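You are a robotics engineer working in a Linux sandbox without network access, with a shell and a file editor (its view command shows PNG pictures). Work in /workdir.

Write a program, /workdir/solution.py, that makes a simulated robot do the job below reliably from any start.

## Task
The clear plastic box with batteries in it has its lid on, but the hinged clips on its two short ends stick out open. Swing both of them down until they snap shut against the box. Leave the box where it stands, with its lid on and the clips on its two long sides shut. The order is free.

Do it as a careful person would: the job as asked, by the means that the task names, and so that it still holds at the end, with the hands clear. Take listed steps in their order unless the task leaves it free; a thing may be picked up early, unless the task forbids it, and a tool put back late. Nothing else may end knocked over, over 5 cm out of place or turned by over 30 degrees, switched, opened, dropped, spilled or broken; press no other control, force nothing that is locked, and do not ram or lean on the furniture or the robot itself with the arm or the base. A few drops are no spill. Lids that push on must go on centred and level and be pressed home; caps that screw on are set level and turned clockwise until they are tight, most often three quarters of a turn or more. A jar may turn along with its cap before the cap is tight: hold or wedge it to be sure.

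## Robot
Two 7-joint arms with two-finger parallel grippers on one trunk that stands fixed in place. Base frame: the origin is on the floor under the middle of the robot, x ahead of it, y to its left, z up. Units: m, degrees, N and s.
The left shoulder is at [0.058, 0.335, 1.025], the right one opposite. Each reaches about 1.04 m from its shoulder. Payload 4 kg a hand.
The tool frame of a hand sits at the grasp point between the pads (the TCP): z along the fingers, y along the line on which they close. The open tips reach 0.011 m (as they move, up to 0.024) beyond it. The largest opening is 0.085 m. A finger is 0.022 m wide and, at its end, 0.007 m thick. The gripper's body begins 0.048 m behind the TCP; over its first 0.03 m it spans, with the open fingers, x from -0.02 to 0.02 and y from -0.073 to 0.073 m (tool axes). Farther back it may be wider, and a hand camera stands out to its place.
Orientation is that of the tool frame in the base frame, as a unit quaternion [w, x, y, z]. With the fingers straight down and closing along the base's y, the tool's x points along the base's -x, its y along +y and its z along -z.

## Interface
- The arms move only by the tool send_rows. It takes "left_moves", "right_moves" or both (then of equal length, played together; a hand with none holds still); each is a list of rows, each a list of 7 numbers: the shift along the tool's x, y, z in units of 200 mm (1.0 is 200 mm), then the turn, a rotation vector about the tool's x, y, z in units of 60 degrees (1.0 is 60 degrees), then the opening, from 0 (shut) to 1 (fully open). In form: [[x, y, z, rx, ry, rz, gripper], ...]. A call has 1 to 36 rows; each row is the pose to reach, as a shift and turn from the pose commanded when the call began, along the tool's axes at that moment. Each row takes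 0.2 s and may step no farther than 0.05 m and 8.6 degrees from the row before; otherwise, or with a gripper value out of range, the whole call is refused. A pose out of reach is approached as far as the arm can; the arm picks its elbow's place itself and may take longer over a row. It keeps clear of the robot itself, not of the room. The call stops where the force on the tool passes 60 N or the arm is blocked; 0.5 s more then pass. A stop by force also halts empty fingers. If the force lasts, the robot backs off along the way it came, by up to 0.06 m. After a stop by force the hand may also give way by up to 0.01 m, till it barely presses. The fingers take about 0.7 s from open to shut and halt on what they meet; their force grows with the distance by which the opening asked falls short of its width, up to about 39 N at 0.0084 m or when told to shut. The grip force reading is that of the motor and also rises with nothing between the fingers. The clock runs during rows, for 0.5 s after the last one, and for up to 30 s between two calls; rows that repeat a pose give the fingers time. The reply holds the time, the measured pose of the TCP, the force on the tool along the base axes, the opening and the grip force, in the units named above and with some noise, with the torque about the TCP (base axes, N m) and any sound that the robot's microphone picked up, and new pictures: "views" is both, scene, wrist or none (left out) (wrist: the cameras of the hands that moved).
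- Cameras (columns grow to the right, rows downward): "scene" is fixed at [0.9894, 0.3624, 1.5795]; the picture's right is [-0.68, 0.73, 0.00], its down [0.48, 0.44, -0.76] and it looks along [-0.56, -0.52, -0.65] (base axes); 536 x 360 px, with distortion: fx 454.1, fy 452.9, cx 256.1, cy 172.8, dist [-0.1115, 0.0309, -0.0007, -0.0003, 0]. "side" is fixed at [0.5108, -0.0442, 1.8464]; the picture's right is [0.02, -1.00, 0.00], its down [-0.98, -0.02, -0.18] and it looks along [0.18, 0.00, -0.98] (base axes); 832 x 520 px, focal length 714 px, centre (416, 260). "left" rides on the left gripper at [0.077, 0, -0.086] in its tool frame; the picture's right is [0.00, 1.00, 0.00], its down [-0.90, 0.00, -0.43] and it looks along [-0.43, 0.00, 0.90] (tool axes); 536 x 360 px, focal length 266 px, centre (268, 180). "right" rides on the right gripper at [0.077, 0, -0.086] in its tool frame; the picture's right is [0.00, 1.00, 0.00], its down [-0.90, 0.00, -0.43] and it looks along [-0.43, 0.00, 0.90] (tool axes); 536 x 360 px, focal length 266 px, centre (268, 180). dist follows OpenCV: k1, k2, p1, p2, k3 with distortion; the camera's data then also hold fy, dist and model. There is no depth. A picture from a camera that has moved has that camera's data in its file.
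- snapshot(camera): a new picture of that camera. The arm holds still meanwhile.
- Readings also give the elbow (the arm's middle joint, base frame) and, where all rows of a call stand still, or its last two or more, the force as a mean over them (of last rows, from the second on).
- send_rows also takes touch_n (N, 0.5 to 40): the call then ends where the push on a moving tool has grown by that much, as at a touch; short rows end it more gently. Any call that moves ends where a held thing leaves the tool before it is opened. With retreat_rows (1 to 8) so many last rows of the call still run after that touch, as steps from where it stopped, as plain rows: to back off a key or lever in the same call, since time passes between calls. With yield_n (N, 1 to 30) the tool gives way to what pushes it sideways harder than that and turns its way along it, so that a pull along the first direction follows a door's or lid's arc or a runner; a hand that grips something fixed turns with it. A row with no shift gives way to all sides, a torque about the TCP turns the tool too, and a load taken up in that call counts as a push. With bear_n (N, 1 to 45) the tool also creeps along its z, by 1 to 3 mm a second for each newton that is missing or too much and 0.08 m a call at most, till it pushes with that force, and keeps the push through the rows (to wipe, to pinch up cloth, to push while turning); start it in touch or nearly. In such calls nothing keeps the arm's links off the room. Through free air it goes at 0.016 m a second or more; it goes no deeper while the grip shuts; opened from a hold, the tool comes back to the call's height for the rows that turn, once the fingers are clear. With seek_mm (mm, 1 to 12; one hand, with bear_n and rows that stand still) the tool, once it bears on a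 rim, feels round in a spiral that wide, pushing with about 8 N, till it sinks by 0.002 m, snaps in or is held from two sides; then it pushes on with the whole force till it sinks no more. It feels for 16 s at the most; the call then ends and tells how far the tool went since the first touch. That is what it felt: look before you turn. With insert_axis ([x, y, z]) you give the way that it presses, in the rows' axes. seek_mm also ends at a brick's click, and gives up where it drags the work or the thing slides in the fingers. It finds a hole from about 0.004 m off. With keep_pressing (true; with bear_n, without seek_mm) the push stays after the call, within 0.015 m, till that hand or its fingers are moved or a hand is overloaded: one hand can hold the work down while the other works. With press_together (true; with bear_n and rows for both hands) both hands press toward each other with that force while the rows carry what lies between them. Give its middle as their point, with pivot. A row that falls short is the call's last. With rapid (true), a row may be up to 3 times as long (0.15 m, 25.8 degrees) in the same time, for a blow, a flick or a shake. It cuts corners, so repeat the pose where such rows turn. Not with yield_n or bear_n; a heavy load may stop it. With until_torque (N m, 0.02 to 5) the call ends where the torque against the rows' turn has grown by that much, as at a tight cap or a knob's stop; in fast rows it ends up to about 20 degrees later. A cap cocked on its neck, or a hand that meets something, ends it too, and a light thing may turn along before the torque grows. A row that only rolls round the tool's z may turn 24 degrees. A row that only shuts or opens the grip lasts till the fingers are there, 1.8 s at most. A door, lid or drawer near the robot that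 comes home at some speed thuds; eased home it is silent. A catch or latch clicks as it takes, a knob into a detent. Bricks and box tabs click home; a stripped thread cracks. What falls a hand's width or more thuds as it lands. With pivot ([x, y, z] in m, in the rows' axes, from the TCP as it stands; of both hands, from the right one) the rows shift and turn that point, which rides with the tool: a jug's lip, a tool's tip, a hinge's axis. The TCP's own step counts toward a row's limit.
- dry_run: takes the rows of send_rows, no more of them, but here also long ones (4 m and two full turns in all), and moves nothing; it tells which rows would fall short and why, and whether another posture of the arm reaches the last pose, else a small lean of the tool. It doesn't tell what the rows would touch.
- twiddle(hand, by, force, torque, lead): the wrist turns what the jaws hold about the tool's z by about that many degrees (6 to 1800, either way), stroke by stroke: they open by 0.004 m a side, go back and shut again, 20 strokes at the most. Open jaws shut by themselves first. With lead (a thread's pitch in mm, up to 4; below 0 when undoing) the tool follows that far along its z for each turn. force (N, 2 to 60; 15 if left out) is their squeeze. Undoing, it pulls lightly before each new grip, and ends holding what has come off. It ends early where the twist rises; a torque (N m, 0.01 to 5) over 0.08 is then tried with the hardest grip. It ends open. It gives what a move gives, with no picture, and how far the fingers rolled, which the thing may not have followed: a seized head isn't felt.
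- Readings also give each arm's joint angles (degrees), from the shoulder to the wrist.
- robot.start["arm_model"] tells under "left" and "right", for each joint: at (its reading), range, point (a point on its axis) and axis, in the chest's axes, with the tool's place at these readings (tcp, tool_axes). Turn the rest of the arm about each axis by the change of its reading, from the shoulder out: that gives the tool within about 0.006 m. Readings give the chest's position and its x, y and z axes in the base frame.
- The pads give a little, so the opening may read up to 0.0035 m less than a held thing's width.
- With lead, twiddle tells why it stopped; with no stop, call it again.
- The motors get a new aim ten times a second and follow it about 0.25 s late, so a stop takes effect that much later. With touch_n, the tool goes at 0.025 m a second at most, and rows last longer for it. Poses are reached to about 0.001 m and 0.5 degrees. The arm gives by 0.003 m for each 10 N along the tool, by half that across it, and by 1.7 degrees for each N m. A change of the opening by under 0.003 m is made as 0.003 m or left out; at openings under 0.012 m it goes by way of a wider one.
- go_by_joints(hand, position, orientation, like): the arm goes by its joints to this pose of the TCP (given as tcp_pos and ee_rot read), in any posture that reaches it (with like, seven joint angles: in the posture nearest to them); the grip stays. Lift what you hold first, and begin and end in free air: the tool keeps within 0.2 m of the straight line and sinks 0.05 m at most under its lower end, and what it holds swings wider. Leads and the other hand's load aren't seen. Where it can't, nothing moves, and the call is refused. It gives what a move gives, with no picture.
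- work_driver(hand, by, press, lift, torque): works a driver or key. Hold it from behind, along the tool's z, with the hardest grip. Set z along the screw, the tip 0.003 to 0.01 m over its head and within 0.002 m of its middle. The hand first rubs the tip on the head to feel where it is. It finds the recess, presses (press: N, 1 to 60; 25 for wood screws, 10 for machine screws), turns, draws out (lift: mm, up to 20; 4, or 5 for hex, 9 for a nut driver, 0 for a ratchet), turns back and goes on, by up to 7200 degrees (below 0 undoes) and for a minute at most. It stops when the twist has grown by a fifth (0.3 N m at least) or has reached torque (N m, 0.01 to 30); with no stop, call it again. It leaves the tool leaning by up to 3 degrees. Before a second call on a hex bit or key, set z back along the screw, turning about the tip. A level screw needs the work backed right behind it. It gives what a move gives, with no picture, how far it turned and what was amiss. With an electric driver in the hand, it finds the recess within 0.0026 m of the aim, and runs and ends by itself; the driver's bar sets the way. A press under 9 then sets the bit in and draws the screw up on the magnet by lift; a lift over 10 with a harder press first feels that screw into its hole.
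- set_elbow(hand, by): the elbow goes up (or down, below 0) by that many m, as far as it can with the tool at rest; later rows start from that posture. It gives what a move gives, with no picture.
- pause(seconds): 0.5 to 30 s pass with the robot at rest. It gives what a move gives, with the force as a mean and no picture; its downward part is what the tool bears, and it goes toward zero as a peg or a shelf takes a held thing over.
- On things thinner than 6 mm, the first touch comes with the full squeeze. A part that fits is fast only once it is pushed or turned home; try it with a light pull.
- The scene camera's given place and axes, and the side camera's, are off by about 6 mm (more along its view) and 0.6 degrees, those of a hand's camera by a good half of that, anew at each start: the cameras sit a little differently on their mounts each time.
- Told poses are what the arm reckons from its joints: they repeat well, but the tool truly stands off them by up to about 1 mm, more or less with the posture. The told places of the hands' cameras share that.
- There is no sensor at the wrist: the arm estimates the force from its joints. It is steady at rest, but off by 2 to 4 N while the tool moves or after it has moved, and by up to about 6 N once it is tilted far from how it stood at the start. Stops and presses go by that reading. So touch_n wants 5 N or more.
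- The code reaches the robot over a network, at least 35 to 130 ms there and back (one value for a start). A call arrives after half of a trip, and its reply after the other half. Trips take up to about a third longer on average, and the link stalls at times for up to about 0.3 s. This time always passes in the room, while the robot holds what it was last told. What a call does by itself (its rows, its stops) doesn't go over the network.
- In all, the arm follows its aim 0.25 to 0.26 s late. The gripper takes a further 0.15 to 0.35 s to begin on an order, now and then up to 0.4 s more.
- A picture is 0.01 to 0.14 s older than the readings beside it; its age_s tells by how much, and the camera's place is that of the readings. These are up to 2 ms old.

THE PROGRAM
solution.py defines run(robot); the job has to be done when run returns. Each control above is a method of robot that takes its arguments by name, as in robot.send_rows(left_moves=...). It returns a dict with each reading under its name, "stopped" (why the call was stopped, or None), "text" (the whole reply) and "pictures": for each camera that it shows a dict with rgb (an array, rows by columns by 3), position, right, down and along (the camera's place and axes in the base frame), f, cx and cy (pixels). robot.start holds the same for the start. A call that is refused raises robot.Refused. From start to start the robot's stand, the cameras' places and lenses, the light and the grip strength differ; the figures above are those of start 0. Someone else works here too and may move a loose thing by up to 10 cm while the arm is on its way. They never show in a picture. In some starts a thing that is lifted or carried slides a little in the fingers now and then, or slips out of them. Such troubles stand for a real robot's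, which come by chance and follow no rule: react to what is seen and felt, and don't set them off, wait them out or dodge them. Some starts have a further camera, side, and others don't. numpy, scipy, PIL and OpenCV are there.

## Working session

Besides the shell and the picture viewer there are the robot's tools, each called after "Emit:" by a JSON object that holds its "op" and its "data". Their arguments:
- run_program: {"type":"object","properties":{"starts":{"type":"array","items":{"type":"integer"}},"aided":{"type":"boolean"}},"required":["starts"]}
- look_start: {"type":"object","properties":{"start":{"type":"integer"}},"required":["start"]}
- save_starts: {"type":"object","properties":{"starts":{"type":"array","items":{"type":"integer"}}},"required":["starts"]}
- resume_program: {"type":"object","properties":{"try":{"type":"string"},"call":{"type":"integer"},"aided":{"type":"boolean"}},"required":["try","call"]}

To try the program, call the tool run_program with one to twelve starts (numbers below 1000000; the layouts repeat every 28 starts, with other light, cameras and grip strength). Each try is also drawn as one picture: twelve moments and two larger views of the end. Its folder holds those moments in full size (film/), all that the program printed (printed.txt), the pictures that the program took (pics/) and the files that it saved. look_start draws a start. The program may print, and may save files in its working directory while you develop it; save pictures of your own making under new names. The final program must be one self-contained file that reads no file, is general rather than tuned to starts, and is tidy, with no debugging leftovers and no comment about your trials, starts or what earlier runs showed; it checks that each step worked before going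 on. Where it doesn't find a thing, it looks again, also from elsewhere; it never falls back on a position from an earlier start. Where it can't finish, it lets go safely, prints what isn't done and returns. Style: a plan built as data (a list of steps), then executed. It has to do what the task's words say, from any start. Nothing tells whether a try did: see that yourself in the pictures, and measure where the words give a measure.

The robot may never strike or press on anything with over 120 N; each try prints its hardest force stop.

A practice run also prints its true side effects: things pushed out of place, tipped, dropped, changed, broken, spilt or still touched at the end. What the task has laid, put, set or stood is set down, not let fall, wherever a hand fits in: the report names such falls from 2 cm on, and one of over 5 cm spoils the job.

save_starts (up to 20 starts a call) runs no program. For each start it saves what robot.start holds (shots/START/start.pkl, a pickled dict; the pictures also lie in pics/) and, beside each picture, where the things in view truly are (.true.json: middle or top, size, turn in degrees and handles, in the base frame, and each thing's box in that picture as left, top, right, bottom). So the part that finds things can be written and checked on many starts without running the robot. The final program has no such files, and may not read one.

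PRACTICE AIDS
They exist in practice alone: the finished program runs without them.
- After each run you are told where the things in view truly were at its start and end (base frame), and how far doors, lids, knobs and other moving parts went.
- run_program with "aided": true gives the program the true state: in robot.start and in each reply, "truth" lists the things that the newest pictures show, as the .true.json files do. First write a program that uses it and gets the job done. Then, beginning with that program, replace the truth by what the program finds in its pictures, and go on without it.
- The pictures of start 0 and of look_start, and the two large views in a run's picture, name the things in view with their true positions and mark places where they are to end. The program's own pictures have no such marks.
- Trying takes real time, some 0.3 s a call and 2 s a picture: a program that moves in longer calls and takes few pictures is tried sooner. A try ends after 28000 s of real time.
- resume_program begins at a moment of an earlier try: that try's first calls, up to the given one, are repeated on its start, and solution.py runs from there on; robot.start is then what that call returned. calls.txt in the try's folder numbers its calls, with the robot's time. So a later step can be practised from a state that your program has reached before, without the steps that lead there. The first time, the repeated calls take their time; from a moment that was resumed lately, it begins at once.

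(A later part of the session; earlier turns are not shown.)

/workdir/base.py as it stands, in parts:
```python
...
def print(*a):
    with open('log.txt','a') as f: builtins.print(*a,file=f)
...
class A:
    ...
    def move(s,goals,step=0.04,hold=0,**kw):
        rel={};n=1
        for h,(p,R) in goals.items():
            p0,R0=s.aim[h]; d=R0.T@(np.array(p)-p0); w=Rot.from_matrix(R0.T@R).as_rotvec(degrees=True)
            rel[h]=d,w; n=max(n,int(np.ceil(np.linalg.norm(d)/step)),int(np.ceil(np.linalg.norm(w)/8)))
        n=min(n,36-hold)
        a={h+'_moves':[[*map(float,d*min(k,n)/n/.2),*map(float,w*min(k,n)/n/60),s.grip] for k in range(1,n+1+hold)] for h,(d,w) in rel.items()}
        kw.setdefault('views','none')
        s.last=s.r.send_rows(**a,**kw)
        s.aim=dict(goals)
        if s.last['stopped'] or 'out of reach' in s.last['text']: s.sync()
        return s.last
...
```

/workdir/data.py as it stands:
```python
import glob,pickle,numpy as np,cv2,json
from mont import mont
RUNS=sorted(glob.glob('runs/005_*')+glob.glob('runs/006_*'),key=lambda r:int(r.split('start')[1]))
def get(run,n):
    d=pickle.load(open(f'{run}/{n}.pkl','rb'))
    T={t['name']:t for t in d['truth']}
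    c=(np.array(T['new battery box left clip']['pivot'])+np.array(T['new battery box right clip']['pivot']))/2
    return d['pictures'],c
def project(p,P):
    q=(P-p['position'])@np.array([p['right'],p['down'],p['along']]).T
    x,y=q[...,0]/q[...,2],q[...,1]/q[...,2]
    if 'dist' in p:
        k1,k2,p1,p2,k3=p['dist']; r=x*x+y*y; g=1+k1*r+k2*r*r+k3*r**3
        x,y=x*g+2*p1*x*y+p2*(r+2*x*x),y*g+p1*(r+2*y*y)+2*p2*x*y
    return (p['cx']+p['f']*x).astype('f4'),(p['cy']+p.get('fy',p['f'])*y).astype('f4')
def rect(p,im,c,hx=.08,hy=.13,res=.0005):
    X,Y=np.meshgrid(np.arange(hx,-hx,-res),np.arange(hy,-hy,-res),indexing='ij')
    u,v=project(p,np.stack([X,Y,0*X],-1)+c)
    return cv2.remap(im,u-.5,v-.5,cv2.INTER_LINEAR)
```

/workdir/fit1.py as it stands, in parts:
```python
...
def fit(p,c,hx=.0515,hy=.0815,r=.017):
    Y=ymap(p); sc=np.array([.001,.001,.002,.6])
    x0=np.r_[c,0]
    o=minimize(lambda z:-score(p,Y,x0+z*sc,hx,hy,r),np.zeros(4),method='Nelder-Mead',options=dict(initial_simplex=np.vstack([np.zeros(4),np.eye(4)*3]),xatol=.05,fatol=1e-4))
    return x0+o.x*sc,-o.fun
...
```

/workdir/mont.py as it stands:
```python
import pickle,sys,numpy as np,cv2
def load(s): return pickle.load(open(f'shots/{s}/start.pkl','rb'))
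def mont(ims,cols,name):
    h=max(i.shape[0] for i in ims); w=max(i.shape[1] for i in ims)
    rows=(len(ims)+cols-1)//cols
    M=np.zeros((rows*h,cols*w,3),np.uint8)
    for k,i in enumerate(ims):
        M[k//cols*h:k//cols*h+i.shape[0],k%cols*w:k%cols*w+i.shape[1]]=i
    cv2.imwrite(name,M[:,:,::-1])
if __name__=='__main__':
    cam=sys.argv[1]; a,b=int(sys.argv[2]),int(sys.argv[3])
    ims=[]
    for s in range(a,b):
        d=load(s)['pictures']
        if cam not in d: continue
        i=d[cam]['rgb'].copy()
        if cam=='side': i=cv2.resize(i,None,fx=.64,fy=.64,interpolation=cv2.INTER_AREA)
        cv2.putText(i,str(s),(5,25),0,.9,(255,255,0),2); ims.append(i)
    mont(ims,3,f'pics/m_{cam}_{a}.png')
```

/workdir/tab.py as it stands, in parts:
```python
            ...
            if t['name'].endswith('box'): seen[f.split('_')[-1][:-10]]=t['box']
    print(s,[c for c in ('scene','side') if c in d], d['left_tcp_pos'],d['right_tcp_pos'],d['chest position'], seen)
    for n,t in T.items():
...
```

View /workdir/pics/v1.png

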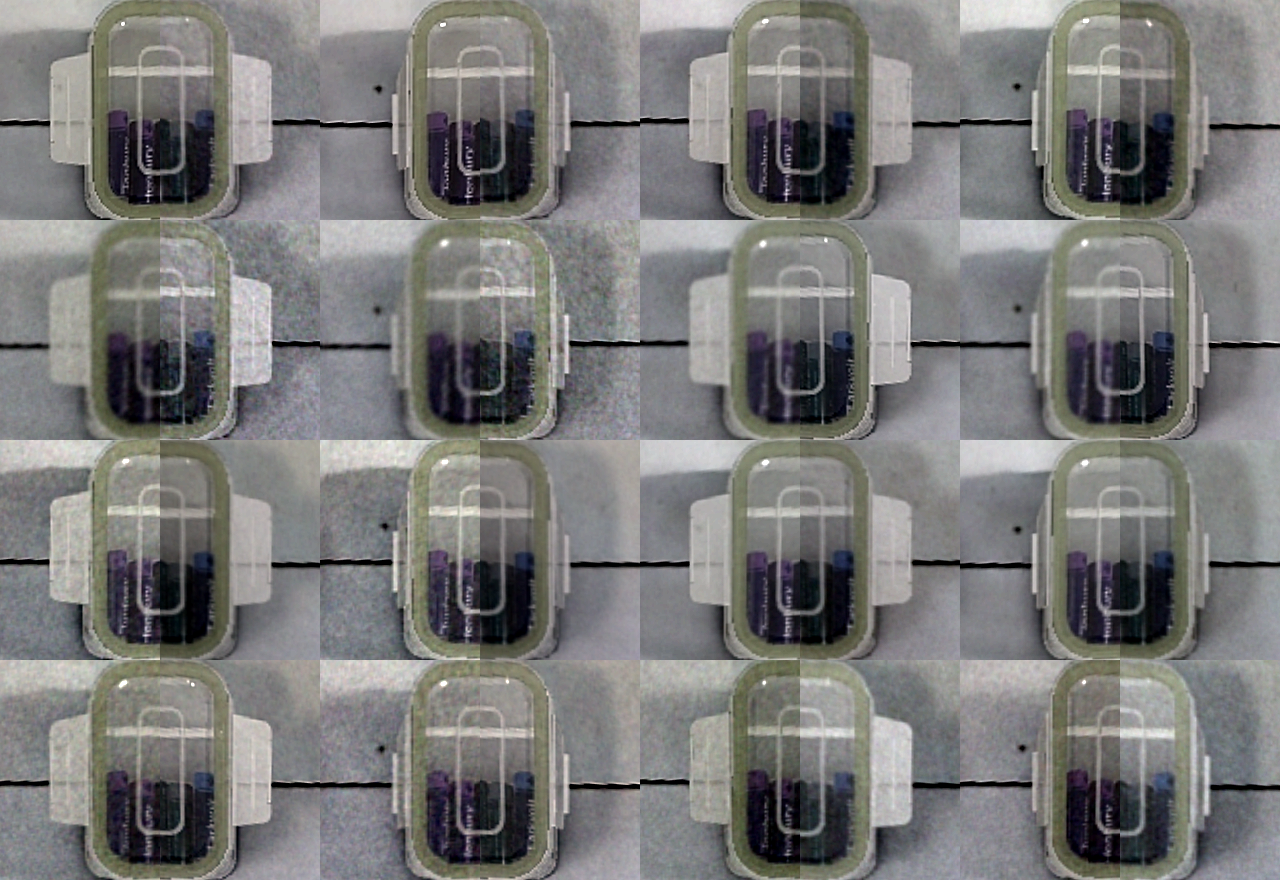

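View /workdir/runs/006_start6/film.png

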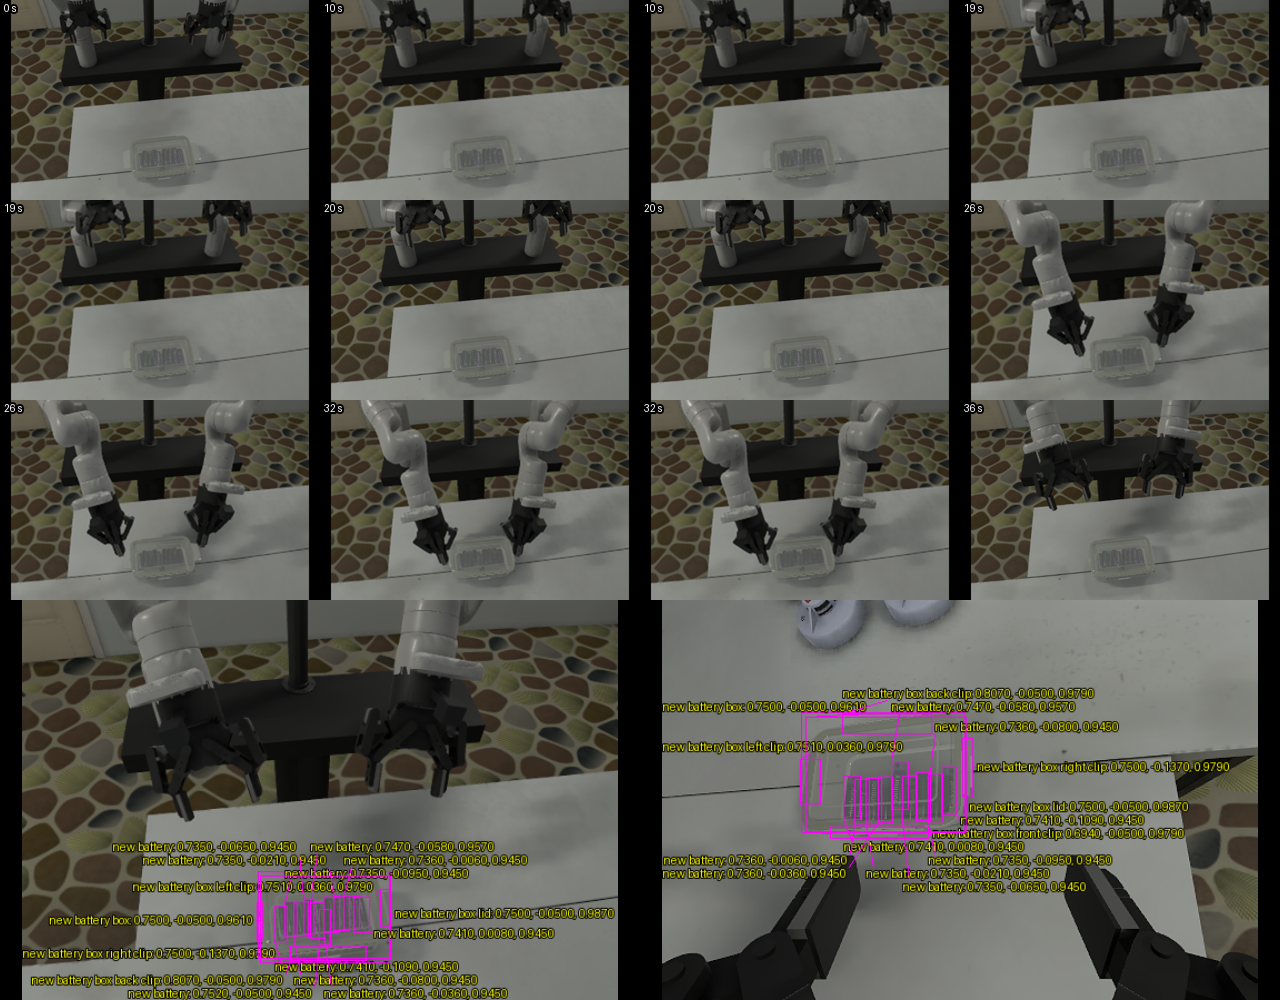

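```bash
cd /workdir; cat > main.py <<'E'
"""Snap shut the two end clips of the clear battery box.

The hand cameras find the box by the yellowish gasket in its lid. Both hands then come down on
the two clips at once and press them home against each other, so that the box stays where it is.

Box frame: origin in the middle of the lid at the height of the hinges, y along the long sides,
x across them and away from the robot, z up. Lengths are in m, angles in degrees, forces in N.
"""
import re
from collections import namedtuple

import cv2
import numpy as np
from scipy.ndimage import map_coordinates
from scipy.optimize import minimize
from scipy.spatial.transform import Rotation

SIDES = {"left": 1, "right": -1}

# The box.
GASKET_HALF = (0.0508, 0.0805)   # half width and half length of the gasket's middle line
GASKET_RADIUS = 0.017
CLIP_HALF_WIDTH = 0.026
CLIP_REACH = 0.107               # from the middle of the lid to the edge of an open clip
CELL_DEPTH = 0.040               # the batteries lie so far under the lid

# Looking.
SEARCH_X, SEARCH_Y, SEARCH_GRID = (0.35, 1.15), (-0.6, 0.6), 0.003
SEARCH_HEIGHTS = np.arange(0.775, 1.1, 0.025)
SEARCH_YAWS = range(-90, 90, 5)
MIN_CONTRAST = 0.18              # of the gasket against what lies on either side of it
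MIN_CELL_SHARE = 0.10            # of the box's floor that the batteries darken
OPEN_CLIP_GLOW = 0.06            # an open clip is lighter and yellower than the table by more

# Stances of the left hand; the right hand mirrors them. `out` is the distance from the middle.
# The fingers pitch forward for reach and lean toward the middle, so that their tips lead.
Stance = namedtuple("Stance", "ahead out up pitch lean")
SURVEY = Stance(0.0, 0.17, 0.0, 55, 10)
LOOK = Stance(-0.10, 0.12, 0.13, 42, 15)
POISED = Stance(-0.01, 0.108, 0.05, 40, 15)
SWUNG = POISED._replace(out=0.112, up=-0.003)
PRESSED = SWUNG._replace(out=0.095)
SPAN_ON_BOX = (0.198, 0.220)     # between the TCPs when the fingers rest on the shut clips

OPEN, SHUT = 1.0, 0.0
CAMERA_UP_JOINTS = [20, 10, 0, 95, 0, 20, 0]
ATTEMPTS = 5


class Failed(Exception):
    """A step did not have the effect that it should have."""


def turn(axis, degrees):
    return Rotation.from_euler(axis, degrees, degrees=True).as_matrix()


class Frame(namedtuple("Frame", "x y z yaw")):
    """A level frame, placed and turned in the base frame."""

    @property
    def origin(self):
        return np.array(self[:3])

    def place(self, points):
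        return np.asarray(points) @ turn("z", self.yaw).T + self.origin

    def yaw_to(self, other):
        """The smaller turn that lines this box up with the other; a half turn changes nothing."""
        return (other.yaw - self.yaw + 90) % 180 - 90

    def near(self, other, distance, angle):
        return (np.linalg.norm(self.origin - other.origin) < distance
                and abs(self.yaw_to(other)) < angle)

    def midway(self, other):
        return Frame(*(self.origin + other.origin) / 2, self.yaw + self.yaw_to(other) / 2)

    def poses(self, stance):
        """Position and axes of each tool in a stance, with its camera on top."""
        fingers_down = np.diag([1.0, -1.0, -1.0])
        return {hand: (self.place([stance.ahead, side * stance.out, stance.up]),
                       turn("z", self.yaw) @ turn("x", -side * stance.lean)
                       @ turn("y", -stance.pitch) @ fingers_down)
                for hand, side in SIDES.items()}


VIEWPOINTS = [Frame(0.50, 0.0, 1.20, 0), Frame(0.58, 0.0, 1.24, 0), Frame(0.50, 0.10, 1.20, 20),
              Frame(0.50, -0.10, 1.20, -20), Frame(0.42, 0.0, 1.22, 0)]


# ---------------------------------------------------------------------------------- seeing

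def gasket_line(offset=0.0):
    """Points round the gasket in the box frame, `offset` outside its middle line."""
    half, radius = np.array(GASKET_HALF), GASKET_RADIUS
    inner = half - radius
    angles = np.radians(np.arange(3, 360, 6))
    rays = np.c_[np.cos(angles), np.sin(angles)]
    parts = [np.sign(rays) * inner + rays * (radius + offset)]
    for sign in (1, -1):
        wide, long = sign * (half + offset)
        parts.append(np.linspace([wide, -inner[1]], [wide, inner[1]], 64))
        parts.append(np.linspace([-inner[0], long], [inner[0], long], 36))
    points = np.vstack(parts)
    return np.c_[points, np.zeros(len(points))]


def gasket_template(yaw):
    """The gasket as seen from above on the search grid."""
    middle = int(np.hypot(*GASKET_HALF) / SEARCH_GRID) + 1
    cells = np.rint(Frame(0, 0, 0, yaw).place(gasket_line()) / SEARCH_GRID).astype(int) + middle
    template = np.zeros((2 * middle + 1,) * 2, np.float32)
    np.add.at(template, (cells[:, 0], cells[:, 1]), 1 / len(cells))
    return template


def patch(xs, ys, z=0.0, count=(16, 16)):
    """A level grid of points."""
    x, y = np.meshgrid(np.linspace(*xs, count[0]), np.linspace(*ys, count[1]), indexing="ij")
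    return np.stack([x, y, np.full_like(x, z)], axis=-1)


GASKET_BANDS = np.array([gasket_line(offset) for offset in (-0.008, -0.002, 0, 0.002, 0.008)])
TEMPLATES = {yaw: gasket_template(yaw) for yaw in SEARCH_YAWS}


class View:
    """A hand camera's picture, as maps of lightness and yellowness that ignore the exposure."""

    def __init__(self, picture):
        self.picture = picture
        logs = np.log(cv2.GaussianBlur(picture["rgb"].astype(np.float32), (0, 0), 1.0) + 4)
        self.light = logs.mean(axis=2)
        self.yellow = logs[..., :2].mean(axis=2) - logs[..., 2]
        black = (self.light < np.percentile(self.light, 70) - 0.75).astype(np.uint8)
        hidden = cv2.dilate(black, np.ones((5, 5), np.uint8)) > 0
        self.light[hidden] = self.yellow[hidden] = np.nan

    def read(self, image, points):
        """A map's values at points of the room; NaN off the picture and behind the fingers."""
        camera = self.picture
        axes = np.array([camera["right"], camera["down"], camera["along"]])
        right, down, along = np.moveaxis((points - camera["position"]) @ axes.T, -1, 0)
        scale = camera["f"] / np.maximum(along, 1e-6)
        pixels = [camera["cy"] - 0.5 + scale * down, camera["cx"] - 0.5 + scale * right]
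        return map_coordinates(image, pixels, order=1, cval=np.nan)

    def gasket_contrast(self, box):
        """How much yellower than its surroundings each point of the gasket is, from -1 to 1."""
        bands = self.read(self.yellow, box.place(GASKET_BANDS))
        ridge = bands[1:4].mean(axis=0) - (bands[0] + bands[4]) / 2
        return np.nan_to_num(np.tanh(ridge / 0.08))

    def fit(self, guess):
        """The box frame near the guess that matches the gasket best, and its contrast."""
        units = np.array([0.001, 0.001, 0.002, 0.6])
        best = minimize(lambda shift: -self.gasket_contrast(Frame(*(guess + shift * units))).mean(),
                        np.zeros(4), method="Nelder-Mead",
                        options={"initial_simplex": np.vstack([np.zeros(4), 3 * np.eye(4)]),
                                 "xatol": 0.05, "fatol": 1e-4})
        box = Frame(*(guess + best.x * units))
        return box._replace(yaw=(box.yaw + 90) % 180 - 90), -best.fun

    def guesses(self, heights, count=6):
        """The places in the picture that look most like the gasket."""
        shape = [round((high - low) / SEARCH_GRID) + 1 for low, high in (SEARCH_X, SEARCH_Y)]
        peaks = []
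        for height in heights:
            grid = patch(SEARCH_X, SEARCH_Y, height, shape)
            plan = self.read(self.yellow, grid)
            ridge = cv2.GaussianBlur(plan, (3, 3), 0.8) - cv2.blur(np.nan_to_num(plan), (7, 7))
            seen = cv2.erode(np.isfinite(plan).astype(np.uint8), np.ones((7, 7), np.uint8))
            ridge = np.clip(np.nan_to_num(ridge), -0.02, 0.02) * seen
            for yaw, template in TEMPLATES.items():
                _, match, _, (column, row) = cv2.minMaxLoc(cv2.filter2D(ridge, -1, template))
                peaks.append((match, Frame(*grid[row, column], yaw)))
        chosen = []
        for _, guess in sorted(peaks, reverse=True):
            if len(chosen) < count and not any(guess.near(other, 0.04, 12) for other in chosen):
                chosen.append(guess)
        return chosen

    def cell_share(self, box):
        """The share of the box's floor that is clearly darker than the table round it."""
        floor = patch((-0.04, 0.04), (-0.065, 0.065), -CELL_DEPTH)
        table = self.read(self.light, box.place(gasket_line(0.03)))
        if np.isnan(table).all():
            return 0.0
        return np.mean(self.read(self.light, box.place(floor)) < np.nanmedian(table) - 0.15)

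    def find_box(self, heights):
        """The frame of the box with the batteries in it, or None."""
        fits = [self.fit(guess) for guess in self.guesses(heights)]
        for box, contrast in sorted(fits, key=lambda fit: -fit[1]):
            if contrast > MIN_CONTRAST and self.cell_share(box) > MIN_CELL_SHARE:
                return box
        return None

    def clip_glow(self, box, side):
        """How far the place of an open clip stands out from the table beyond and beside it."""
        glow = self.light + 4 * self.yellow

        def level(xs, ys):
            points = patch(xs, side * (CLIP_REACH + np.array(ys)))
            return np.ma.median(np.ma.masked_invalid(self.read(glow, box.place(points))))

        across, along = (-0.02, 0.02), (-0.009, -0.003)
        beside = CLIP_HALF_WIDTH + np.array([0.006, 0.014])
        around = [level(across, (0.004, 0.010)), level(beside, along), level(-beside, along)]
        return level(across, along) - np.ma.median(np.ma.stack(around))


# ---------------------------------------------------------------------------------- moving

class Hands:
    """Moves both hands together to poses in the base frame, and listens for clicks."""

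    def __init__(self, robot):
        self.robot = robot
        self.reply = robot.start
        self.clicks = 0
        self.aims = self.measured()

    def measured(self):
        return {hand: (np.array(self.reply[f"{hand}_tcp_pos"]),
                       Rotation.from_quat(np.roll(self.reply[f"{hand}_ee_rot"], -1)).as_matrix())
                for hand in SIDES}

    def span(self):
        return np.linalg.norm(np.subtract(self.reply["left_tcp_pos"], self.reply["right_tcp_pos"]))

    def miss(self, goals):
        """How far the worse of the two hands is from its goal."""
        now = self.measured()
        return max(np.linalg.norm(now[hand][0] - goals[hand][0]) for hand in SIDES)

    def views(self):
        return {hand: View(self.reply["pictures"][hand]) for hand in SIDES}

    def go_by_joints(self, goals):
        for hand, (position, axes) in goals.items():
            self.reply = self.robot.go_by_joints(
                hand=hand, position=position.tolist(), like=CAMERA_UP_JOINTS,
                orientation=np.roll(Rotation.from_matrix(axes).as_quat(), 1).tolist())
            self.aims = self.measured()

    def move(self, goals, grip, step=0.035, views="none", **guard):
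        """Go straight to the goals. Rows count from the commanded poses, which `aims` follows."""
        ways = {}
        for hand, (position, axes) in goals.items():
            aim_position, aim_axes = self.aims[hand]
            ways[hand] = (aim_axes.T @ (position - aim_position),
                          Rotation.from_matrix(aim_axes.T @ axes).as_rotvec(degrees=True))
        needed = max(max(np.linalg.norm(shift) / step, np.linalg.norm(spin) / 7)
                     for shift, spin in ways.values())
        count = int(np.clip(np.ceil(needed), 1, 34))
        shares = np.minimum(np.arange(1, count + 3) / count, 1)
        rows = {f"{hand}_moves": [[*(share * shift / 0.2).tolist(), *(share * spin / 60).tolist(),
                                   grip] for share in shares]
                for hand, (shift, spin) in ways.items()}
        self.reply = self.robot.send_rows(**rows, views=views, **guard)
        self.clicks += "".join(re.findall(r"heard:.*", self.reply["text"])).count("click")
        cut_short = self.reply["stopped"] or "out of reach" in self.reply["text"]
        self.aims = self.measured() if cut_short else goals

    def shift(self, shifts, grip, step):
        self.move({hand: (position + shifts[hand], axes)
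                   for hand, (position, axes) in self.aims.items()}, grip, step)


# ---------------------------------------------------------------------------------- the job

class Job:
    """The steps of the job. Each raises Failed where it does not have its effect."""

    def __init__(self, robot):
        self.hands = Hands(robot)
        self.box = None          # the frame of the box, as last seen
        self.sightings = {}      # the same from each camera alone
        self.lowered = False     # the fingers are down at the box
        self.pressing = False    # the box may be pinched between the hands

    def look(self, goals, heights):
        """Look for the box from these poses. Returns the views, or None if it isn't seen."""
        self.hands.move(goals, OPEN, views="wrist")
        views = self.hands.views()
        found = {hand: view.find_box(heights) for hand, view in views.items()}
        found = {hand: box for hand, box in found.items() if box is not None}
        boxes = list(found.values())
        if not boxes or not boxes[0].near(boxes[-1], 0.03, 5):
            return None
        self.box, self.sightings = boxes[0].midway(boxes[-1]), found
        return views

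    def look_closely(self):
        """Look from over the box's ends, following the box if it has been moved."""
        for _ in range(3):
            expected = self.box
            views = self.look(expected.poses(LOOK), [expected.z])
            if views is None:
                raise Failed("the box is no longer in sight")
            if self.box.near(expected, 0.02, 6):
                return views
        raise Failed("the box does not stay in one place")

    def turn_cameras_up(self):
        goals = VIEWPOINTS[0].poses(SURVEY)
        self.hands.go_by_joints(goals)
        if self.hands.miss(goals) > 0.02:
            raise Failed("the hands did not get there")

    def find_box(self):
        if not any(self.look(viewpoint.poses(SURVEY), SEARCH_HEIGHTS) for viewpoint in VIEWPOINTS):
            raise Failed("no clear box with batteries is in sight")

    def poise(self):
        goals = self.box.poses(POISED)
        self.hands.move(goals, SHUT, views="wrist")
        if self.hands.miss(goals) > 0.004:
            raise Failed("the hands do not reach the clips")
        views = self.hands.views()
        fits = [(before, *views[hand].fit(before)) for hand, before in self.sightings.items()]
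        if not any(contrast > MIN_CONTRAST and now.near(before, 0.006, 3)
                   for before, now, contrast in fits):
            raise Failed("the box has been moved")

    def swing_down(self):
        goals = self.box.poses(SWUNG)
        self.lowered = True
        self.hands.move(goals, SHUT, step=0.004, touch_n=10)
        if self.hands.miss(goals) > 0.008:
            raise Failed("a hand was stopped on its way down")

    def press_home(self):
        self.pressing = True
        for force in (6, 10):
            self.hands.move(self.box.poses(PRESSED), SHUT, step=0.001, touch_n=force)
            if self.hands.clicks >= len(SIDES):
                return
        if not SPAN_ON_BOX[0] < self.hands.span() < SPAN_ON_BOX[1]:
            raise Failed("the fingers did not come to rest on the box's ends")

    def let_go(self):
        """Part the hands, and raise them only once the box is free."""
        if self.pressing:
            span = self.hands.span()
            outward = turn("z", self.box.yaw) @ [0, 0.015, 0]
            for _ in range(3):
                self.hands.shift({"left": outward, "right": -outward}, SHUT, step=0.008)
                if self.hands.span() > span + 0.015:
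                    break
            else:
                raise Failed("the hands did not part")
            self.pressing = False
        if self.lowered:
            self.hands.shift(dict.fromkeys(SIDES, np.array([0, 0, 0.06])), SHUT, step=0.02)
            self.lowered = False

    def check_clips(self):
        views = self.look_closely()
        for hand, box in self.sightings.items():
            if views[hand].clip_glow(box, SIDES[hand]) > OPEN_CLIP_GLOW:
                raise Failed(f"the {hand} clip still sticks out")
        if self.hands.clicks < len(SIDES):
            raise Failed("not both clips were heard to snap")

    def withdraw(self):
        self.let_go()
        self.hands.move(VIEWPOINTS[0].poses(SURVEY), OPEN)


def execute(plan, refused):
    """Run the steps in their order. Returns what went wrong, or None."""
    for name, step in plan:
        try:
            step()
        except (Failed, refused) as error:
            return f"could not {name}: {error}"
    return None


def run(robot):
    job = Job(robot)
    prepare = [("turn the cameras up", job.turn_cameras_up)]
    shut_clips = [
        ("find the box", job.find_box),
        ("measure the box", job.look_closely),
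        ("poise the fingers over the clips", job.poise),
        ("swing the clips down", job.swing_down),
        ("press the clips home", job.press_home),
        ("let go", job.let_go),
        ("confirm that the clips are shut", job.check_clips),
    ]
    finish = [("withdraw the hands", job.withdraw)]

    problem = execute(prepare, robot.Refused)
    if problem is None:
        for _ in range(ATTEMPTS):
            problem = execute(shut_clips, robot.Refused)
            stuck = execute(finish, robot.Refused)
            if problem is None or stuck:
                problem = problem or stuck
                break
            print(f"This attempt {problem}.")
    print(f"Not done, {problem}." if problem else "Both end clips are shut.")
E
cat > t1.py <<'E'
import time,sys
from data import RUNS,get
import main as M, numpy as np
np.set_printoptions(precision=1,suppress=True,linewidth=200)
E=[]
for r in RUNS:
    print(r)
    S={}
    for n in ('survey','look','lookoff','look2'):
        P,c=get(r,n); out=''
        for cam in ('left','right'):
            v=M.View(P[cam]); t=time.time()
            fits=[v.fit(g) for g in v.guesses(M.SEARCH_HEIGHTS if n=='survey' else [c[2]+.003])]
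            t=time.time()-t
            good=[f for f in fits if np.linalg.norm(f[0].origin-c)<.02 and abs(f[0].yaw)<3]; bad=[f for f in fits if f not in good]
            b,s=max(good,key=lambda f:f[1]); bb=max(bad,key=lambda f:f[1])
            S[n,cam]=b
            out+=f' | {(b.origin-c)*1e3} {s:.2f} cell {v.cell_share(b):.2f} bad {bb[1]:.2f} {v.cell_share(bb[0]):.2f} glow {v.clip_glow(b,M.SIDES[cam]):.2f} {t:.1f}s'
        print(f'{n:8}',out)
    E.append((S['look','left'].midway(S['look','right']).origin-c)*1e3)
    P,c=get(r,'hover'); out=''
    for cam in ('left','right'):
        b,s=M.View(P[cam]).fit(S['look',cam]); out+=f' | {(b.origin-S["look",cam].origin)*1e3} {b.yaw-S["look",cam].yaw:.1f} {s:.2f}'
    print('hover',out)
print(np.mean(E,0),np.std(E,0))
E
python3 t1.py > t1.txt; head -31 t1.txt; grep hover t1.txt; tail -1 t1.txt; grep -o 'bad [0-9.]*' t1.txt | sort | uniq -c | tail -5;  grep -o '[0-9.]* cell' t1.txt | sort | head -3; grep -o 'cell [0-9.]*' t1.txt | sort | head -3
```

```text
runs/005_start1
survey    | [0.4 4.3 2. ] 0.39 cell 0.70 bad 0.23 0.25 glow 0.15 2.6s | [-5.1  4.6  1.8] 0.32 cell 0.52 bad 0.18 0.30 glow 0.11 2.6s
look      | [0.5 4.1 2.8] 0.52 cell 0.70 bad 0.26 0.40 glow 0.18 0.3s | [-4.4  4.9  2.1] 0.53 cell 0.70 bad 0.23 0.39 glow 0.20 0.3s
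lookoff   | [1.1 3.6 2.7] 0.54 cell 0.71 bad 0.25 0.43 glow 0.17 0.3s | [-4.7  4.9  2.5] 0.50 cell 0.71 bad 0.21 0.35 glow 0.19 0.3s
look2     | [0.4 3.6 2.8] 0.52 cell 0.72 bad 0.20 0.42 glow -0.03 0.3s | [-4.8  4.4  2.5] 0.54 cell 0.76 bad 0.23 0.49 glow -0.01 0.3s
hover  | [ 0.3 -0.7 -0.1] -0.5 0.34 | [ 0.4 -0.9  0.3] -0.1 0.37
runs/005_start2
survey    | [-5.3 -0.6  0.9] 0.36 cell 0.82 bad 0.20 0.27 glow 0.17 2.5s | [-1.4 -1.7  0.5] 0.33 cell 0.64 bad 0.21 0.24 glow 0.10 2.6s
look      | [-4.5  0.8  3.3] 0.51 cell 0.84 bad 0.23 0.47 glow 0.20 0.3s | [-1.5 -2.8  2. ] 0.51 cell 0.70 bad 0.22 0.43 glow 0.15 0.3s
lookoff   | [-3.1 -1.5  3. ] 0.45 cell 0.81 bad 0.20 0.57 glow 0.17 0.3s | [-0.3 -3.7  2.2] 0.46 cell 0.65 bad 0.21 0.38 glow 0.09 0.3s
look2     | [-4.   1.3  3.3] 0.51 cell 0.84 bad 0.23 0.48 glow -0.04 0.3s | [-1.4 -3.3  2.7] 0.52 cell 0.73 bad 0.22 0.43 glow -0.02 0.3s
hover  | [1.2 1.4 0.4] -0.2 0.31 | [ 0.7 -1.   0.9] 0.3 0.36
runs/006_start3
survey    | [-0.6  0.7  6.8] 0.28 cell 0.82 bad 0.16 0.24 glow 0.11 2.9s | [-1.6  3.  -3.8] 0.40 cell 0.45 bad 0.21 0.30 glow 0.12 2.9s
look      | [0.2 1.4 7.2] 0.49 cell 0.64 bad 0.24 0.41 glow 0.17 0.3s | [-3.3  0.3 -0.8] 0.54 cell 0.72 bad 0.23 0.34 glow 0.22 0.3s
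lookoff   | [0.8 0.8 6.5] 0.40 cell 0.60 bad 0.19 0.39 glow 0.17 0.3s | [-3.3  0.6 -1.4] 0.55 cell 0.57 bad 0.24 0.43 glow 0.20 0.3s
look2     | [0.1 0.8 7. ] 0.49 cell 0.67 bad 0.25 0.41 glow -0.05 0.3s | [-3.2  0.2 -0.9] 0.53 cell 0.75 bad 0.22 0.35 glow -0.01 0.3s
hover  | [ 1.1 -0.2  0.3] 0.0 0.31 | [ 0.2 -0.6  0.5] 0.4 0.40
runs/006_start4
survey    | [ 1.1 -0.9  0.1] 0.36 cell 0.78 bad 0.21 0.27 glow 0.16 3.0s | [ 3.9 -0.8 -1.5] 0.32 cell 0.55 bad 0.19 0.45 glow 0.10 2.8s
look      | [ 1.  -0.4  0.3] 0.48 cell 0.79 bad 0.22 0.49 glow 0.19 0.3s | [ 3.5 -1.6 -2.5] 0.51 cell 0.69 bad 0.22 0.38 glow 0.17 0.3s
lookoff   | [1.  0.2 0.4] 0.36 cell 0.54 bad 0.17 0.22 glow 0.28 0.3s | [ 3.7 -0.  -3.9] 0.44 cell 0.71 bad 0.19 0.49 glow 0.14 0.3s
look2     | [ 0.7 -0.6  0.7] 0.48 cell 0.78 bad 0.24 0.46 glow -0.05 0.3s | [ 2.8 -1.7 -2.2] 0.51 cell 0.71 bad 0.22 0.37 glow -0.01 0.3s
hover  | [-0.4  0.3 -0.2] 0.1 0.28 | [-0.7  0.5 -1.9] 0.1 0.34
runs/006_start5
survey    | [ 2.2 -1.6 -1.4] 0.34 cell 0.79 bad 0.20 0.34 glow 0.15 2.7s | [ 1.3 -1.2  3.4] 0.35 cell 0.63 bad 0.21 0.26 glow 0.13 2.7s
look      | [ 1.5 -1.6 -2.1] 0.51 cell 0.84 bad 0.25 0.54 glow 0.23 0.3s | [ 2.  -2.1  3.8] 0.55 cell 0.68 bad 0.24 0.39 glow 0.18 0.3s
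lookoff   | [ 1.  -0.6 -1.4] 0.53 cell 0.80 bad 0.22 0.43 glow 0.26 0.3s | [ 2.4 -2.   4.2] 0.45 cell 0.63 bad 0.20 0.35 glow 0.26 0.3s
look2     | [ 0.8 -1.4 -1.7] 0.51 cell 0.85 bad 0.26 0.53 glow -0.04 0.3s | [ 2.1 -2.   3.8] 0.54 cell 0.69 bad 0.23 0.39 glow -0.00 0.3s
hover  | [-0.6  0.2 -0.3] -0.5 0.34 | [ 0.4 -0.6  0.1] 0.0 0.39
runs/006_start6
hover  | [ 0.3 -0.7 -0.1] -0.5 0.34 | [ 0.4 -0.9  0.3] -0.1 0.37
hover  | [1.2 1.4 0.4] -0.2 0.31 | [ 0.7 -1.   0.9] 0.3 0.36
hover  | [ 1.1 -0.2  0.3] 0.0 0.31 | [ 0.2 -0.6  0.5] 0.4 0.40
hover  | [-0.4  0.3 -0.2] 0.1 0.28 | [-0.7  0.5 -1.9] 0.1 0.34
hover  | [-0.6  0.2 -0.3] -0.5 0.34 | [ 0.4 -0.6  0.1] 0.0 0.39
hover  | [-0.1 -0.1 -1.4] 0.1 0.29 | [-0.9 -0.4  0.6] 0.0 0.36
hover  | [-0.1  0.8  0. ] -0.3 0.38 | [ 0.2 -0.  -0.5] 0.1 0.40
hover  | [0.2 0.9 0.4] -0.0 0.35 | [-0.   0.   0.1] 0.7 0.39
hover  | [-0.2  0.5  1.1] -0.3 0.31 | [-0.2 -0.2  0.5] 0.5 0.37
hover  | [ 0.3  0.4 -0.6] 0.1 0.29 | [-0.4 -0.8  0.4] -0.0 0.33
hover  | [-0.1  0.4 -0.4] -0.1 0.31 | [ 0.1 -0.3  0.1] 0.5 0.35
hover  | [-0.  0.  0.] 0.0 0.34 | [-0.2 -0.1  0.9] 0.4 0.39
hover  | [ 0.3 -0.   0.1] -0.1 0.31 | [ 0.2  0.2 -1.2] 0.3 0.36
hover  | [ 0.3  0.7 -0.6] -0.2 0.32 | [-0.4 -0.2  1.6] 0.3 0.41
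[-0.2 -0.1  0.1] [1.7 2.  1.6]
     22 bad 0.22
     21 bad 0.23
     12 bad 0.24
      8 bad 0.25
      3 bad 0.26
0.28 cell
0.29 cell
0.31 cell
cell 0.45
cell 0.49
cell 0.51
```

```bash
cd /workdir; cat > t2.py <<'E'
from data import RUNS,get
import main as M, numpy as np, pickle, os
np.set_printoptions(precision=2,suppress=True,linewidth=200)
def q(v,b,th):
    B=v.read(v.yellow,b.place(M.GASKET_BANDS)); r=B[1:4].mean(0)-np.maximum(B[0],B[4]); ok=np.isfinite(r)
    return ok.mean(),(r[ok]>th).mean() if ok.any() else 0
rows={}
rng=np.random.default_rng(0)
for r in RUNS:
    for n in ('survey','look','lookoff','look2','hover','hover2'):
        P,c=get(r,n)
        for cam in ('left','right'):
            v=M.View(P[cam])
            if n.startswith('hover'):
                fits=[v.fit(M.Frame(*c,0))]+[v.fit(M.Frame(*(c+[*rng.uniform(-.07,.07,2),0]),rng.uniform(-10,10))) for _ in range(8)]
            else: fits=[v.fit(g) for g in v.guesses(M.SEARCH_HEIGHTS if n=='survey' else [c[2]+.003],10)]
            for b,s in fits:
                good=np.linalg.norm(b.origin-c)<.015 and abs(b.yaw)<3
                rows.setdefault((n[:4],bool(good)),[]).append([s,q(v,b,0)[0],*[q(v,b,t)[1] for t in (0,.005,.01,.015)]])
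for k,v in sorted(rows.items()):
    v=np.array(v)
    if k[1]: print(k,len(v),'min',v.min(0),'p10',np.percentile(v,10,axis=0))
    else: v=v[v[:,1]>.5]; print(k,len(v),'max',v.max(0),'p98',np.percentile(v,98,axis=0))
E
python3 t2.py
```

```text
('hove', False) 339 max [0.22 1.   0.73 0.61 0.57 0.55] p98 [0.19 1.   0.66 0.55 0.53 0.5 ]
('hove', True) 66 min [0.24 0.68 0.93 0.89 0.85 0.76] p10 [0.31 0.7  0.99 0.98 0.98 0.95]
('look', False) 456 max [0.26 1.   0.71 0.6  0.56 0.55] p98 [0.24 1.   0.68 0.55 0.52 0.51]
('look', True) 219 min [0.34 0.81 0.93 0.9  0.86 0.78] p10 [0.46 0.99 1.   1.   1.   0.99]
('surv', False) 249 max [0.25 1.   0.79 0.68 0.58 0.47] p98 [0.23 1.   0.75 0.62 0.51 0.46]
('surv', True) 31 min [0.28 1.   0.98 0.94 0.84 0.59] p10 [0.31 1.   0.99 0.98 0.88 0.67]
```

```bash
cd /workdir; python3 - <<'E'
s=open('main.py').read()
s=s.replace('''MIN_CONTRAST = 0.18              # of the gasket against what lies on either side of it
''','''MIN_RIDGE = 0.005                # the gasket is by so much yellower than either side of it
MIN_RIDGE_SHARE = 0.8            # along so much of what is in sight of it
MIN_IN_SIGHT = 0.55              # and so much of it is in sight
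''')
a=s.index('    def gasket_contrast'); b=s.index('    def guesses')
s=s[:a]+'''    def across_gasket(self, box):
        """The yellowness inside, on and outside each point of the gasket."""
        bands = self.read(self.yellow, box.place(GASKET_BANDS))
        return bands[0], bands[1:4].mean(axis=0), bands[4]

    def contrast(self, box):
        inside, on, outside = self.across_gasket(box)
        return np.nan_to_num(np.tanh((on - (inside + outside) / 2) / 0.08)).mean()

    def shows_gasket(self, box):
        inside, on, outside = self.across_gasket(box)
        ridge = on - np.maximum(inside, outside)
        seen = np.isfinite(ridge)
        return seen.mean() > MIN_IN_SIGHT and np.mean(ridge[seen] > MIN_RIDGE) > MIN_RIDGE_SHARE

    def fit(self, guess):
        """The box frame near the guess that matches the gasket best."""
        units = np.array([0.001, 0.001, 0.002, 0.6])
        best = minimize(lambda shift: -self.contrast(Frame(*(guess + shift * units))),
                        np.zeros(4), method="Nelder-Mead",
                        options={"initial_simplex": np.vstack([np.zeros(4), 3 * np.eye(4)]),
                                 "xatol": 0.05, "fatol": 1e-4})
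        box = Frame(*(guess + best.x * units))
        return box._replace(yaw=(box.yaw + 90) % 180 - 90)

    def still_shows(self, box):
        now = self.fit(box)
        return now.near(box, 0.006, 3) and self.shows_gasket(now)

'''+s[b:]
a=s.index('        fits = [self.fit(guess) for'); b=s.index('    def clip_glow')
s=s[:a]+'''        boxes = [box for box in map(self.fit, self.guesses(heights))
                 if self.shows_gasket(box) and self.cell_share(box) > MIN_CELL_SHARE]
        return max(boxes, key=self.contrast, default=None)

'''+s[b:]
a=s.index('        fits = [(before,'); b=s.index('            raise Failed("the box has been moved")')
s=s[:a]+'''        if not any(views[hand].still_shows(box) for hand, box in self.sightings.items()):
'''+s[b:]
open('main.py','w').write(s)
E
python3 - <<'E'
from data import RUNS,get
import main as M, numpy as np
P,c=get(RUNS[0],'look'); v=M.View(P['left']); b=v.find_box([.99]); print(b, v.clip_glow(b,1), v.clip_glow(b._replace(y=5),1)>.06, v.clip_glow(b._replace(y=b.y+.275),1), v.cell_share(b._replace(y=5)),v.shows_gasket(b._replace(y=5)))
P,c=get(RUNS[0],'hover'); print(M.View(P['left']).still_shows(b),M.View(P['left']).still_shows(b._replace(x=b.x+.01)))
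import pickle
print(M.View(pickle.load(open('shots/1/start.pkl','rb'))['pictures']['left']).find_box(M.SEARCH_HEIGHTS))
E
cp main.py solution.py
```

```text
Frame(x=np.float64(0.7504783645321127), y=np.float64(0.05358541205239085), z=np.float64(0.9917287920925658), yaw=np.float64(0.002545959309799173)) 0.18344593 -- -- 0.0 False
True False
None
```

Emit:
{"op": "run_program", "data": {"starts": [15,16,17]}}

```text
start 15: the program ran to its end; ended at 48 s after 11 calls; force stops 0; side effects: none; picture: runs/007_start15/film.png
truly, at the start (base frame, m): new battery box left clip middle [0.75, 0.046, 0.988], turned to 80.0 degrees (shut 0.0, open 95.0); new battery box right clip middle [0.75, -0.146, 0.988], turned to 80.0 degrees (shut 0.0, open 95.0); new battery box front clip middle [0.693, -0.05, 0.979], turned to -0.0 degrees (shut 0.0, open 95.0); new battery middle [0.734, -0.094, 0.945], turned 0.0 degrees; new battery middle [0.74, -0.109, 0.945], turned 0.0 degrees; new battery middle [0.735, -0.079, 0.945], turned -180.0 degrees; new battery middle [0.734, -0.065, 0.945], turned 0.0 degrees; new battery box lid middle [0.75, -0.05, 0.987], turned -90.0 degrees; new battery middle [0.747, -0.057, 0.957], turned 0.0 degrees; new battery middle [0.735, -0.035, 0.945], turned 0.0 degrees; new battery box middle [0.75, -0.05, 0.961], turned -90.0 degrees; new battery middle [0.734, -0.021, 0.945], turned 180.0 degrees; new battery middle [0.752, -0.05, 0.945], turned 0.0 degrees; new battery middle [0.735, -0.006, 0.945], turned 0.0 degrees; new battery middle [0.74, 0.009, 0.945], turned 0.0 degrees; new battery box back clip middle [0.807, -0.05, 0.979], turned to -0.0 degrees (shut 0.0, open 95.0)
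truly, at the end (base frame, m): new battery box left clip middle [0.75, 0.035, 0.979], turned to -0.0 degrees (shut 0.0, open 95.0); new battery box right clip middle [0.75, -0.138, 0.979], turned to -0.0 degrees (shut 0.0, open 95.0); new battery box front clip middle [0.694, -0.051, 0.979], turned to -0.0 degrees (shut 0.0, open 95.0); new battery box lid middle [0.75, -0.051, 0.987], turned -90.0 degrees; new battery middle [0.735, -0.095, 0.945], turned 0.0 degrees; new battery middle [0.741, -0.11, 0.945], turned 0.0 degrees; new battery middle [0.736, -0.081, 0.945], turned 180.0 degrees; new battery middle [0.735, -0.066, 0.945], turned 0.0 degrees; new battery middle [0.747, -0.059, 0.957], turned 0.0 degrees; new battery box middle [0.75, -0.051, 0.961], turned -90.0 degrees; new battery middle [0.736, -0.037, 0.945], turned 0.0 degrees; new battery middle [0.735, -0.022, 0.945], turned 180.0 degrees; new battery middle [0.752, -0.051, 0.945], turned 0.0 degrees; new battery middle [0.736, -0.007, 0.945], turned 0.0 degrees; new battery middle [0.741, 0.008, 0.945], turned 0.0 degrees; new battery box back clip middle [0.807, -0.051, 0.979], turned to -0.0 degrees (shut 0.0, open 95.0)
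truly, parts that move: new battery box left clip turns from 0 (shut) to 95 (open) degrees: 80 at the start, -0 to 80 on the way, -0 at the end; new battery box right clip turns from 0 (shut) to 95 (open) degrees: 80 at the start, -0 to 80 on the way, -0 at the end; new battery box front clip turns from 0 (shut) to 95 (open) degrees: -0 at the start, -0 to -0 on the way, -0 at the end; new battery box back clip turns from 0 (shut) to 95 (open) degrees: -0 at the start, -0 to -0 on the way, -0 at the end
Both end clips are shut.

start 16: the program ran to its end; ended at 48 s after 11 calls; force stops 0; side effects: none; picture: runs/007_start16/film.png
truly, at the start (base frame, m): new battery box left clip middle [0.75, 0.146, 0.988], turned to 80.0 degrees (shut 0.0, open 95.0); new battery box right clip middle [0.75, -0.047, 0.988], turned to 80.0 degrees (shut 0.0, open 95.0); new battery box front clip middle [0.693, 0.05, 0.979], turned to -0.0 degrees (shut 0.0, open 95.0); new battery middle [0.736, 0.094, 0.945], turned 0.0 degrees; new battery middle [0.741, 0.109, 0.945], turned 0.0 degrees; new battery middle [0.735, 0.079, 0.945], turned 180.0 degrees; new battery box lid middle [0.75, 0.05, 0.987], turned -90.0 degrees; new battery middle [0.736, 0.065, 0.945], turned 0.0 degrees; new battery middle [0.735, 0.035, 0.945], turned 0.0 degrees; new battery middle [0.747, 0.042, 0.957], turned 0.0 degrees; new battery box middle [0.75, 0.05, 0.961], turned -90.0 degrees; new battery middle [0.752, 0.05, 0.945], turned 0.0 degrees; new battery middle [0.736, 0.02, 0.945], turned 180.0 degrees; new battery middle [0.735, 0.006, 0.945], turned 0.0 degrees
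truly, at the end (base frame, m): new battery box left clip middle [0.751, 0.134, 0.979], turned to -0.0 degrees (shut 0.0, open 95.0); new battery box right clip middle [0.751, -0.04, 0.979], turned to -0.0 degrees (shut 0.0, open 95.0); new battery box front clip middle [0.694, 0.047, 0.979], turned to -0.0 degrees (shut 0.0, open 95.0); new battery box lid middle [0.751, 0.047, 0.987], turned -90.0 degrees; new battery middle [0.736, 0.091, 0.945], turned 0.0 degrees; new battery middle [0.741, 0.106, 0.945], turned 0.0 degrees; new battery middle [0.735, 0.077, 0.945], turned -180.0 degrees; new battery middle [0.736, 0.062, 0.945], turned 0.0 degrees; new battery middle [0.748, 0.04, 0.957], turned 0.0 degrees; new battery box middle [0.751, 0.047, 0.961], turned -90.0 degrees; new battery middle [0.735, 0.032, 0.945], turned 0.0 degrees; new battery middle [0.752, 0.047, 0.945], turned 0.0 degrees; new battery middle [0.736, 0.018, 0.945], turned -180.0 degrees; new battery middle [0.735, 0.003, 0.945], turned 0.0 degrees; new battery middle [0.742, -0.012, 0.945], turned 0.0 degrees; new battery box back clip middle [0.808, 0.047, 0.979], turned to -0.0 degrees (shut 0.0, open 95.0)
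truly, parts that move: new battery box left clip turns from 0 (shut) to 95 (open) degrees: 80 at the start, -0 to 80 on the way, -0 at the end; new battery box right clip turns from 0 (shut) to 95 (open) degrees: 80 at the start, -0 to 80 on the way, -0 at the end; new battery box front clip turns from 0 (shut) to 95 (open) degrees: -0 at the start, -0 to -0 on the way, -0 at the end; new battery box back clip turns from 0 (shut) to 95 (open) degrees: -0 at the start, -0 to -0 on the way, -0 at the end
Both end clips are shut.

start 17: the program ran to its end; ended at 47 s after 11 calls; force stops 0; side effects: none; picture: runs/007_start17/film.png
truly, at the start (base frame, m): new battery box left clip middle [0.75, 0.096, 0.988], turned to 80.0 degrees (shut 0.0, open 95.0); new battery box right clip middle [0.75, -0.097, 0.988], turned to 80.0 degrees (shut 0.0, open 95.0); new battery box front clip middle [0.693, 0.0, 0.979], turned to -0.0 degrees (shut 0.0, open 95.0); new battery middle [0.74, -0.059, 0.945], turned 0.0 degrees; new battery middle [0.734, -0.044, 0.945], turned 0.0 degrees; new battery middle [0.735, -0.03, 0.945], turned 180.0 degrees; new battery box lid middle [0.75, 0.0, 0.987], turned -90.0 degrees; new battery middle [0.734, -0.015, 0.945], turned 0.0 degrees; new battery middle [0.747, -0.008, 0.957], turned 0.0 degrees; new battery middle [0.736, 0.015, 0.945], turned 0.0 degrees; new battery box middle [0.75, 0.0, 0.961], turned -90.0 degrees; new battery middle [0.752, 0.0, 0.945], turned 0.0 degrees; new battery middle [0.735, 0.029, 0.945], turned 180.0 degrees; new battery middle [0.736, 0.044, 0.945], turned 0.0 degrees; new battery middle [0.741, 0.059, 0.945], turned 0.0 degrees
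truly, at the end (base frame, m): new battery box left clip middle [0.75, 0.087, 0.979], turned to -0.0 degrees (shut 0.0, open 95.0); new battery box right clip middle [0.75, -0.087, 0.979], turned to -0.0 degrees (shut 0.0, open 95.0); new battery box front clip middle [0.693, 0.0, 0.979], turned to -0.0 degrees (shut 0.0, open 95.0); new battery middle [0.741, 0.059, 0.945], turned 0.0 degrees; new battery middle [0.74, -0.059, 0.945], turned 0.0 degrees; new battery box lid middle [0.75, 0.0, 0.987], turned -90.0 degrees; new battery middle [0.734, -0.044, 0.945], turned 0.0 degrees; new battery middle [0.736, 0.044, 0.945], turned 0.0 degrees; new battery middle [0.735, 0.029, 0.945], turned 180.0 degrees; new battery middle [0.735, -0.03, 0.945], turned 180.0 degrees; new battery middle [0.734, -0.015, 0.945], turned 0.0 degrees; new battery middle [0.736, 0.014, 0.945], turned 0.0 degrees; new battery middle [0.747, -0.008, 0.957], turned 0.0 degrees; new battery box middle [0.75, 0.0, 0.961], turned -90.0 degrees; new battery middle [0.752, 0.0, 0.945], turned 0.0 degrees; new battery box back clip middle [0.807, 0.0, 0.979], turned to -0.0 degrees (shut 0.0, open 95.0)
truly, parts that move: new battery box left clip turns from 0 (shut) to 95 (open) degrees: 80 at the start, -0 to 80 on the way, -0 at the end; new battery box right clip turns from 0 (shut) to 95 (open) degrees: 80 at the start, -0 to 80 on the way, -0 at the end; new battery box front clip turns from 0 (shut) to 95 (open) degrees: -0 at the start, -0 to -0 on the way, -0 at the end; new battery box back clip turns from 0 (shut) to 95 (open) degrees: -0 at the start, -0 to -0 on the way, -0 at the end
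Both end clips are shut.
```

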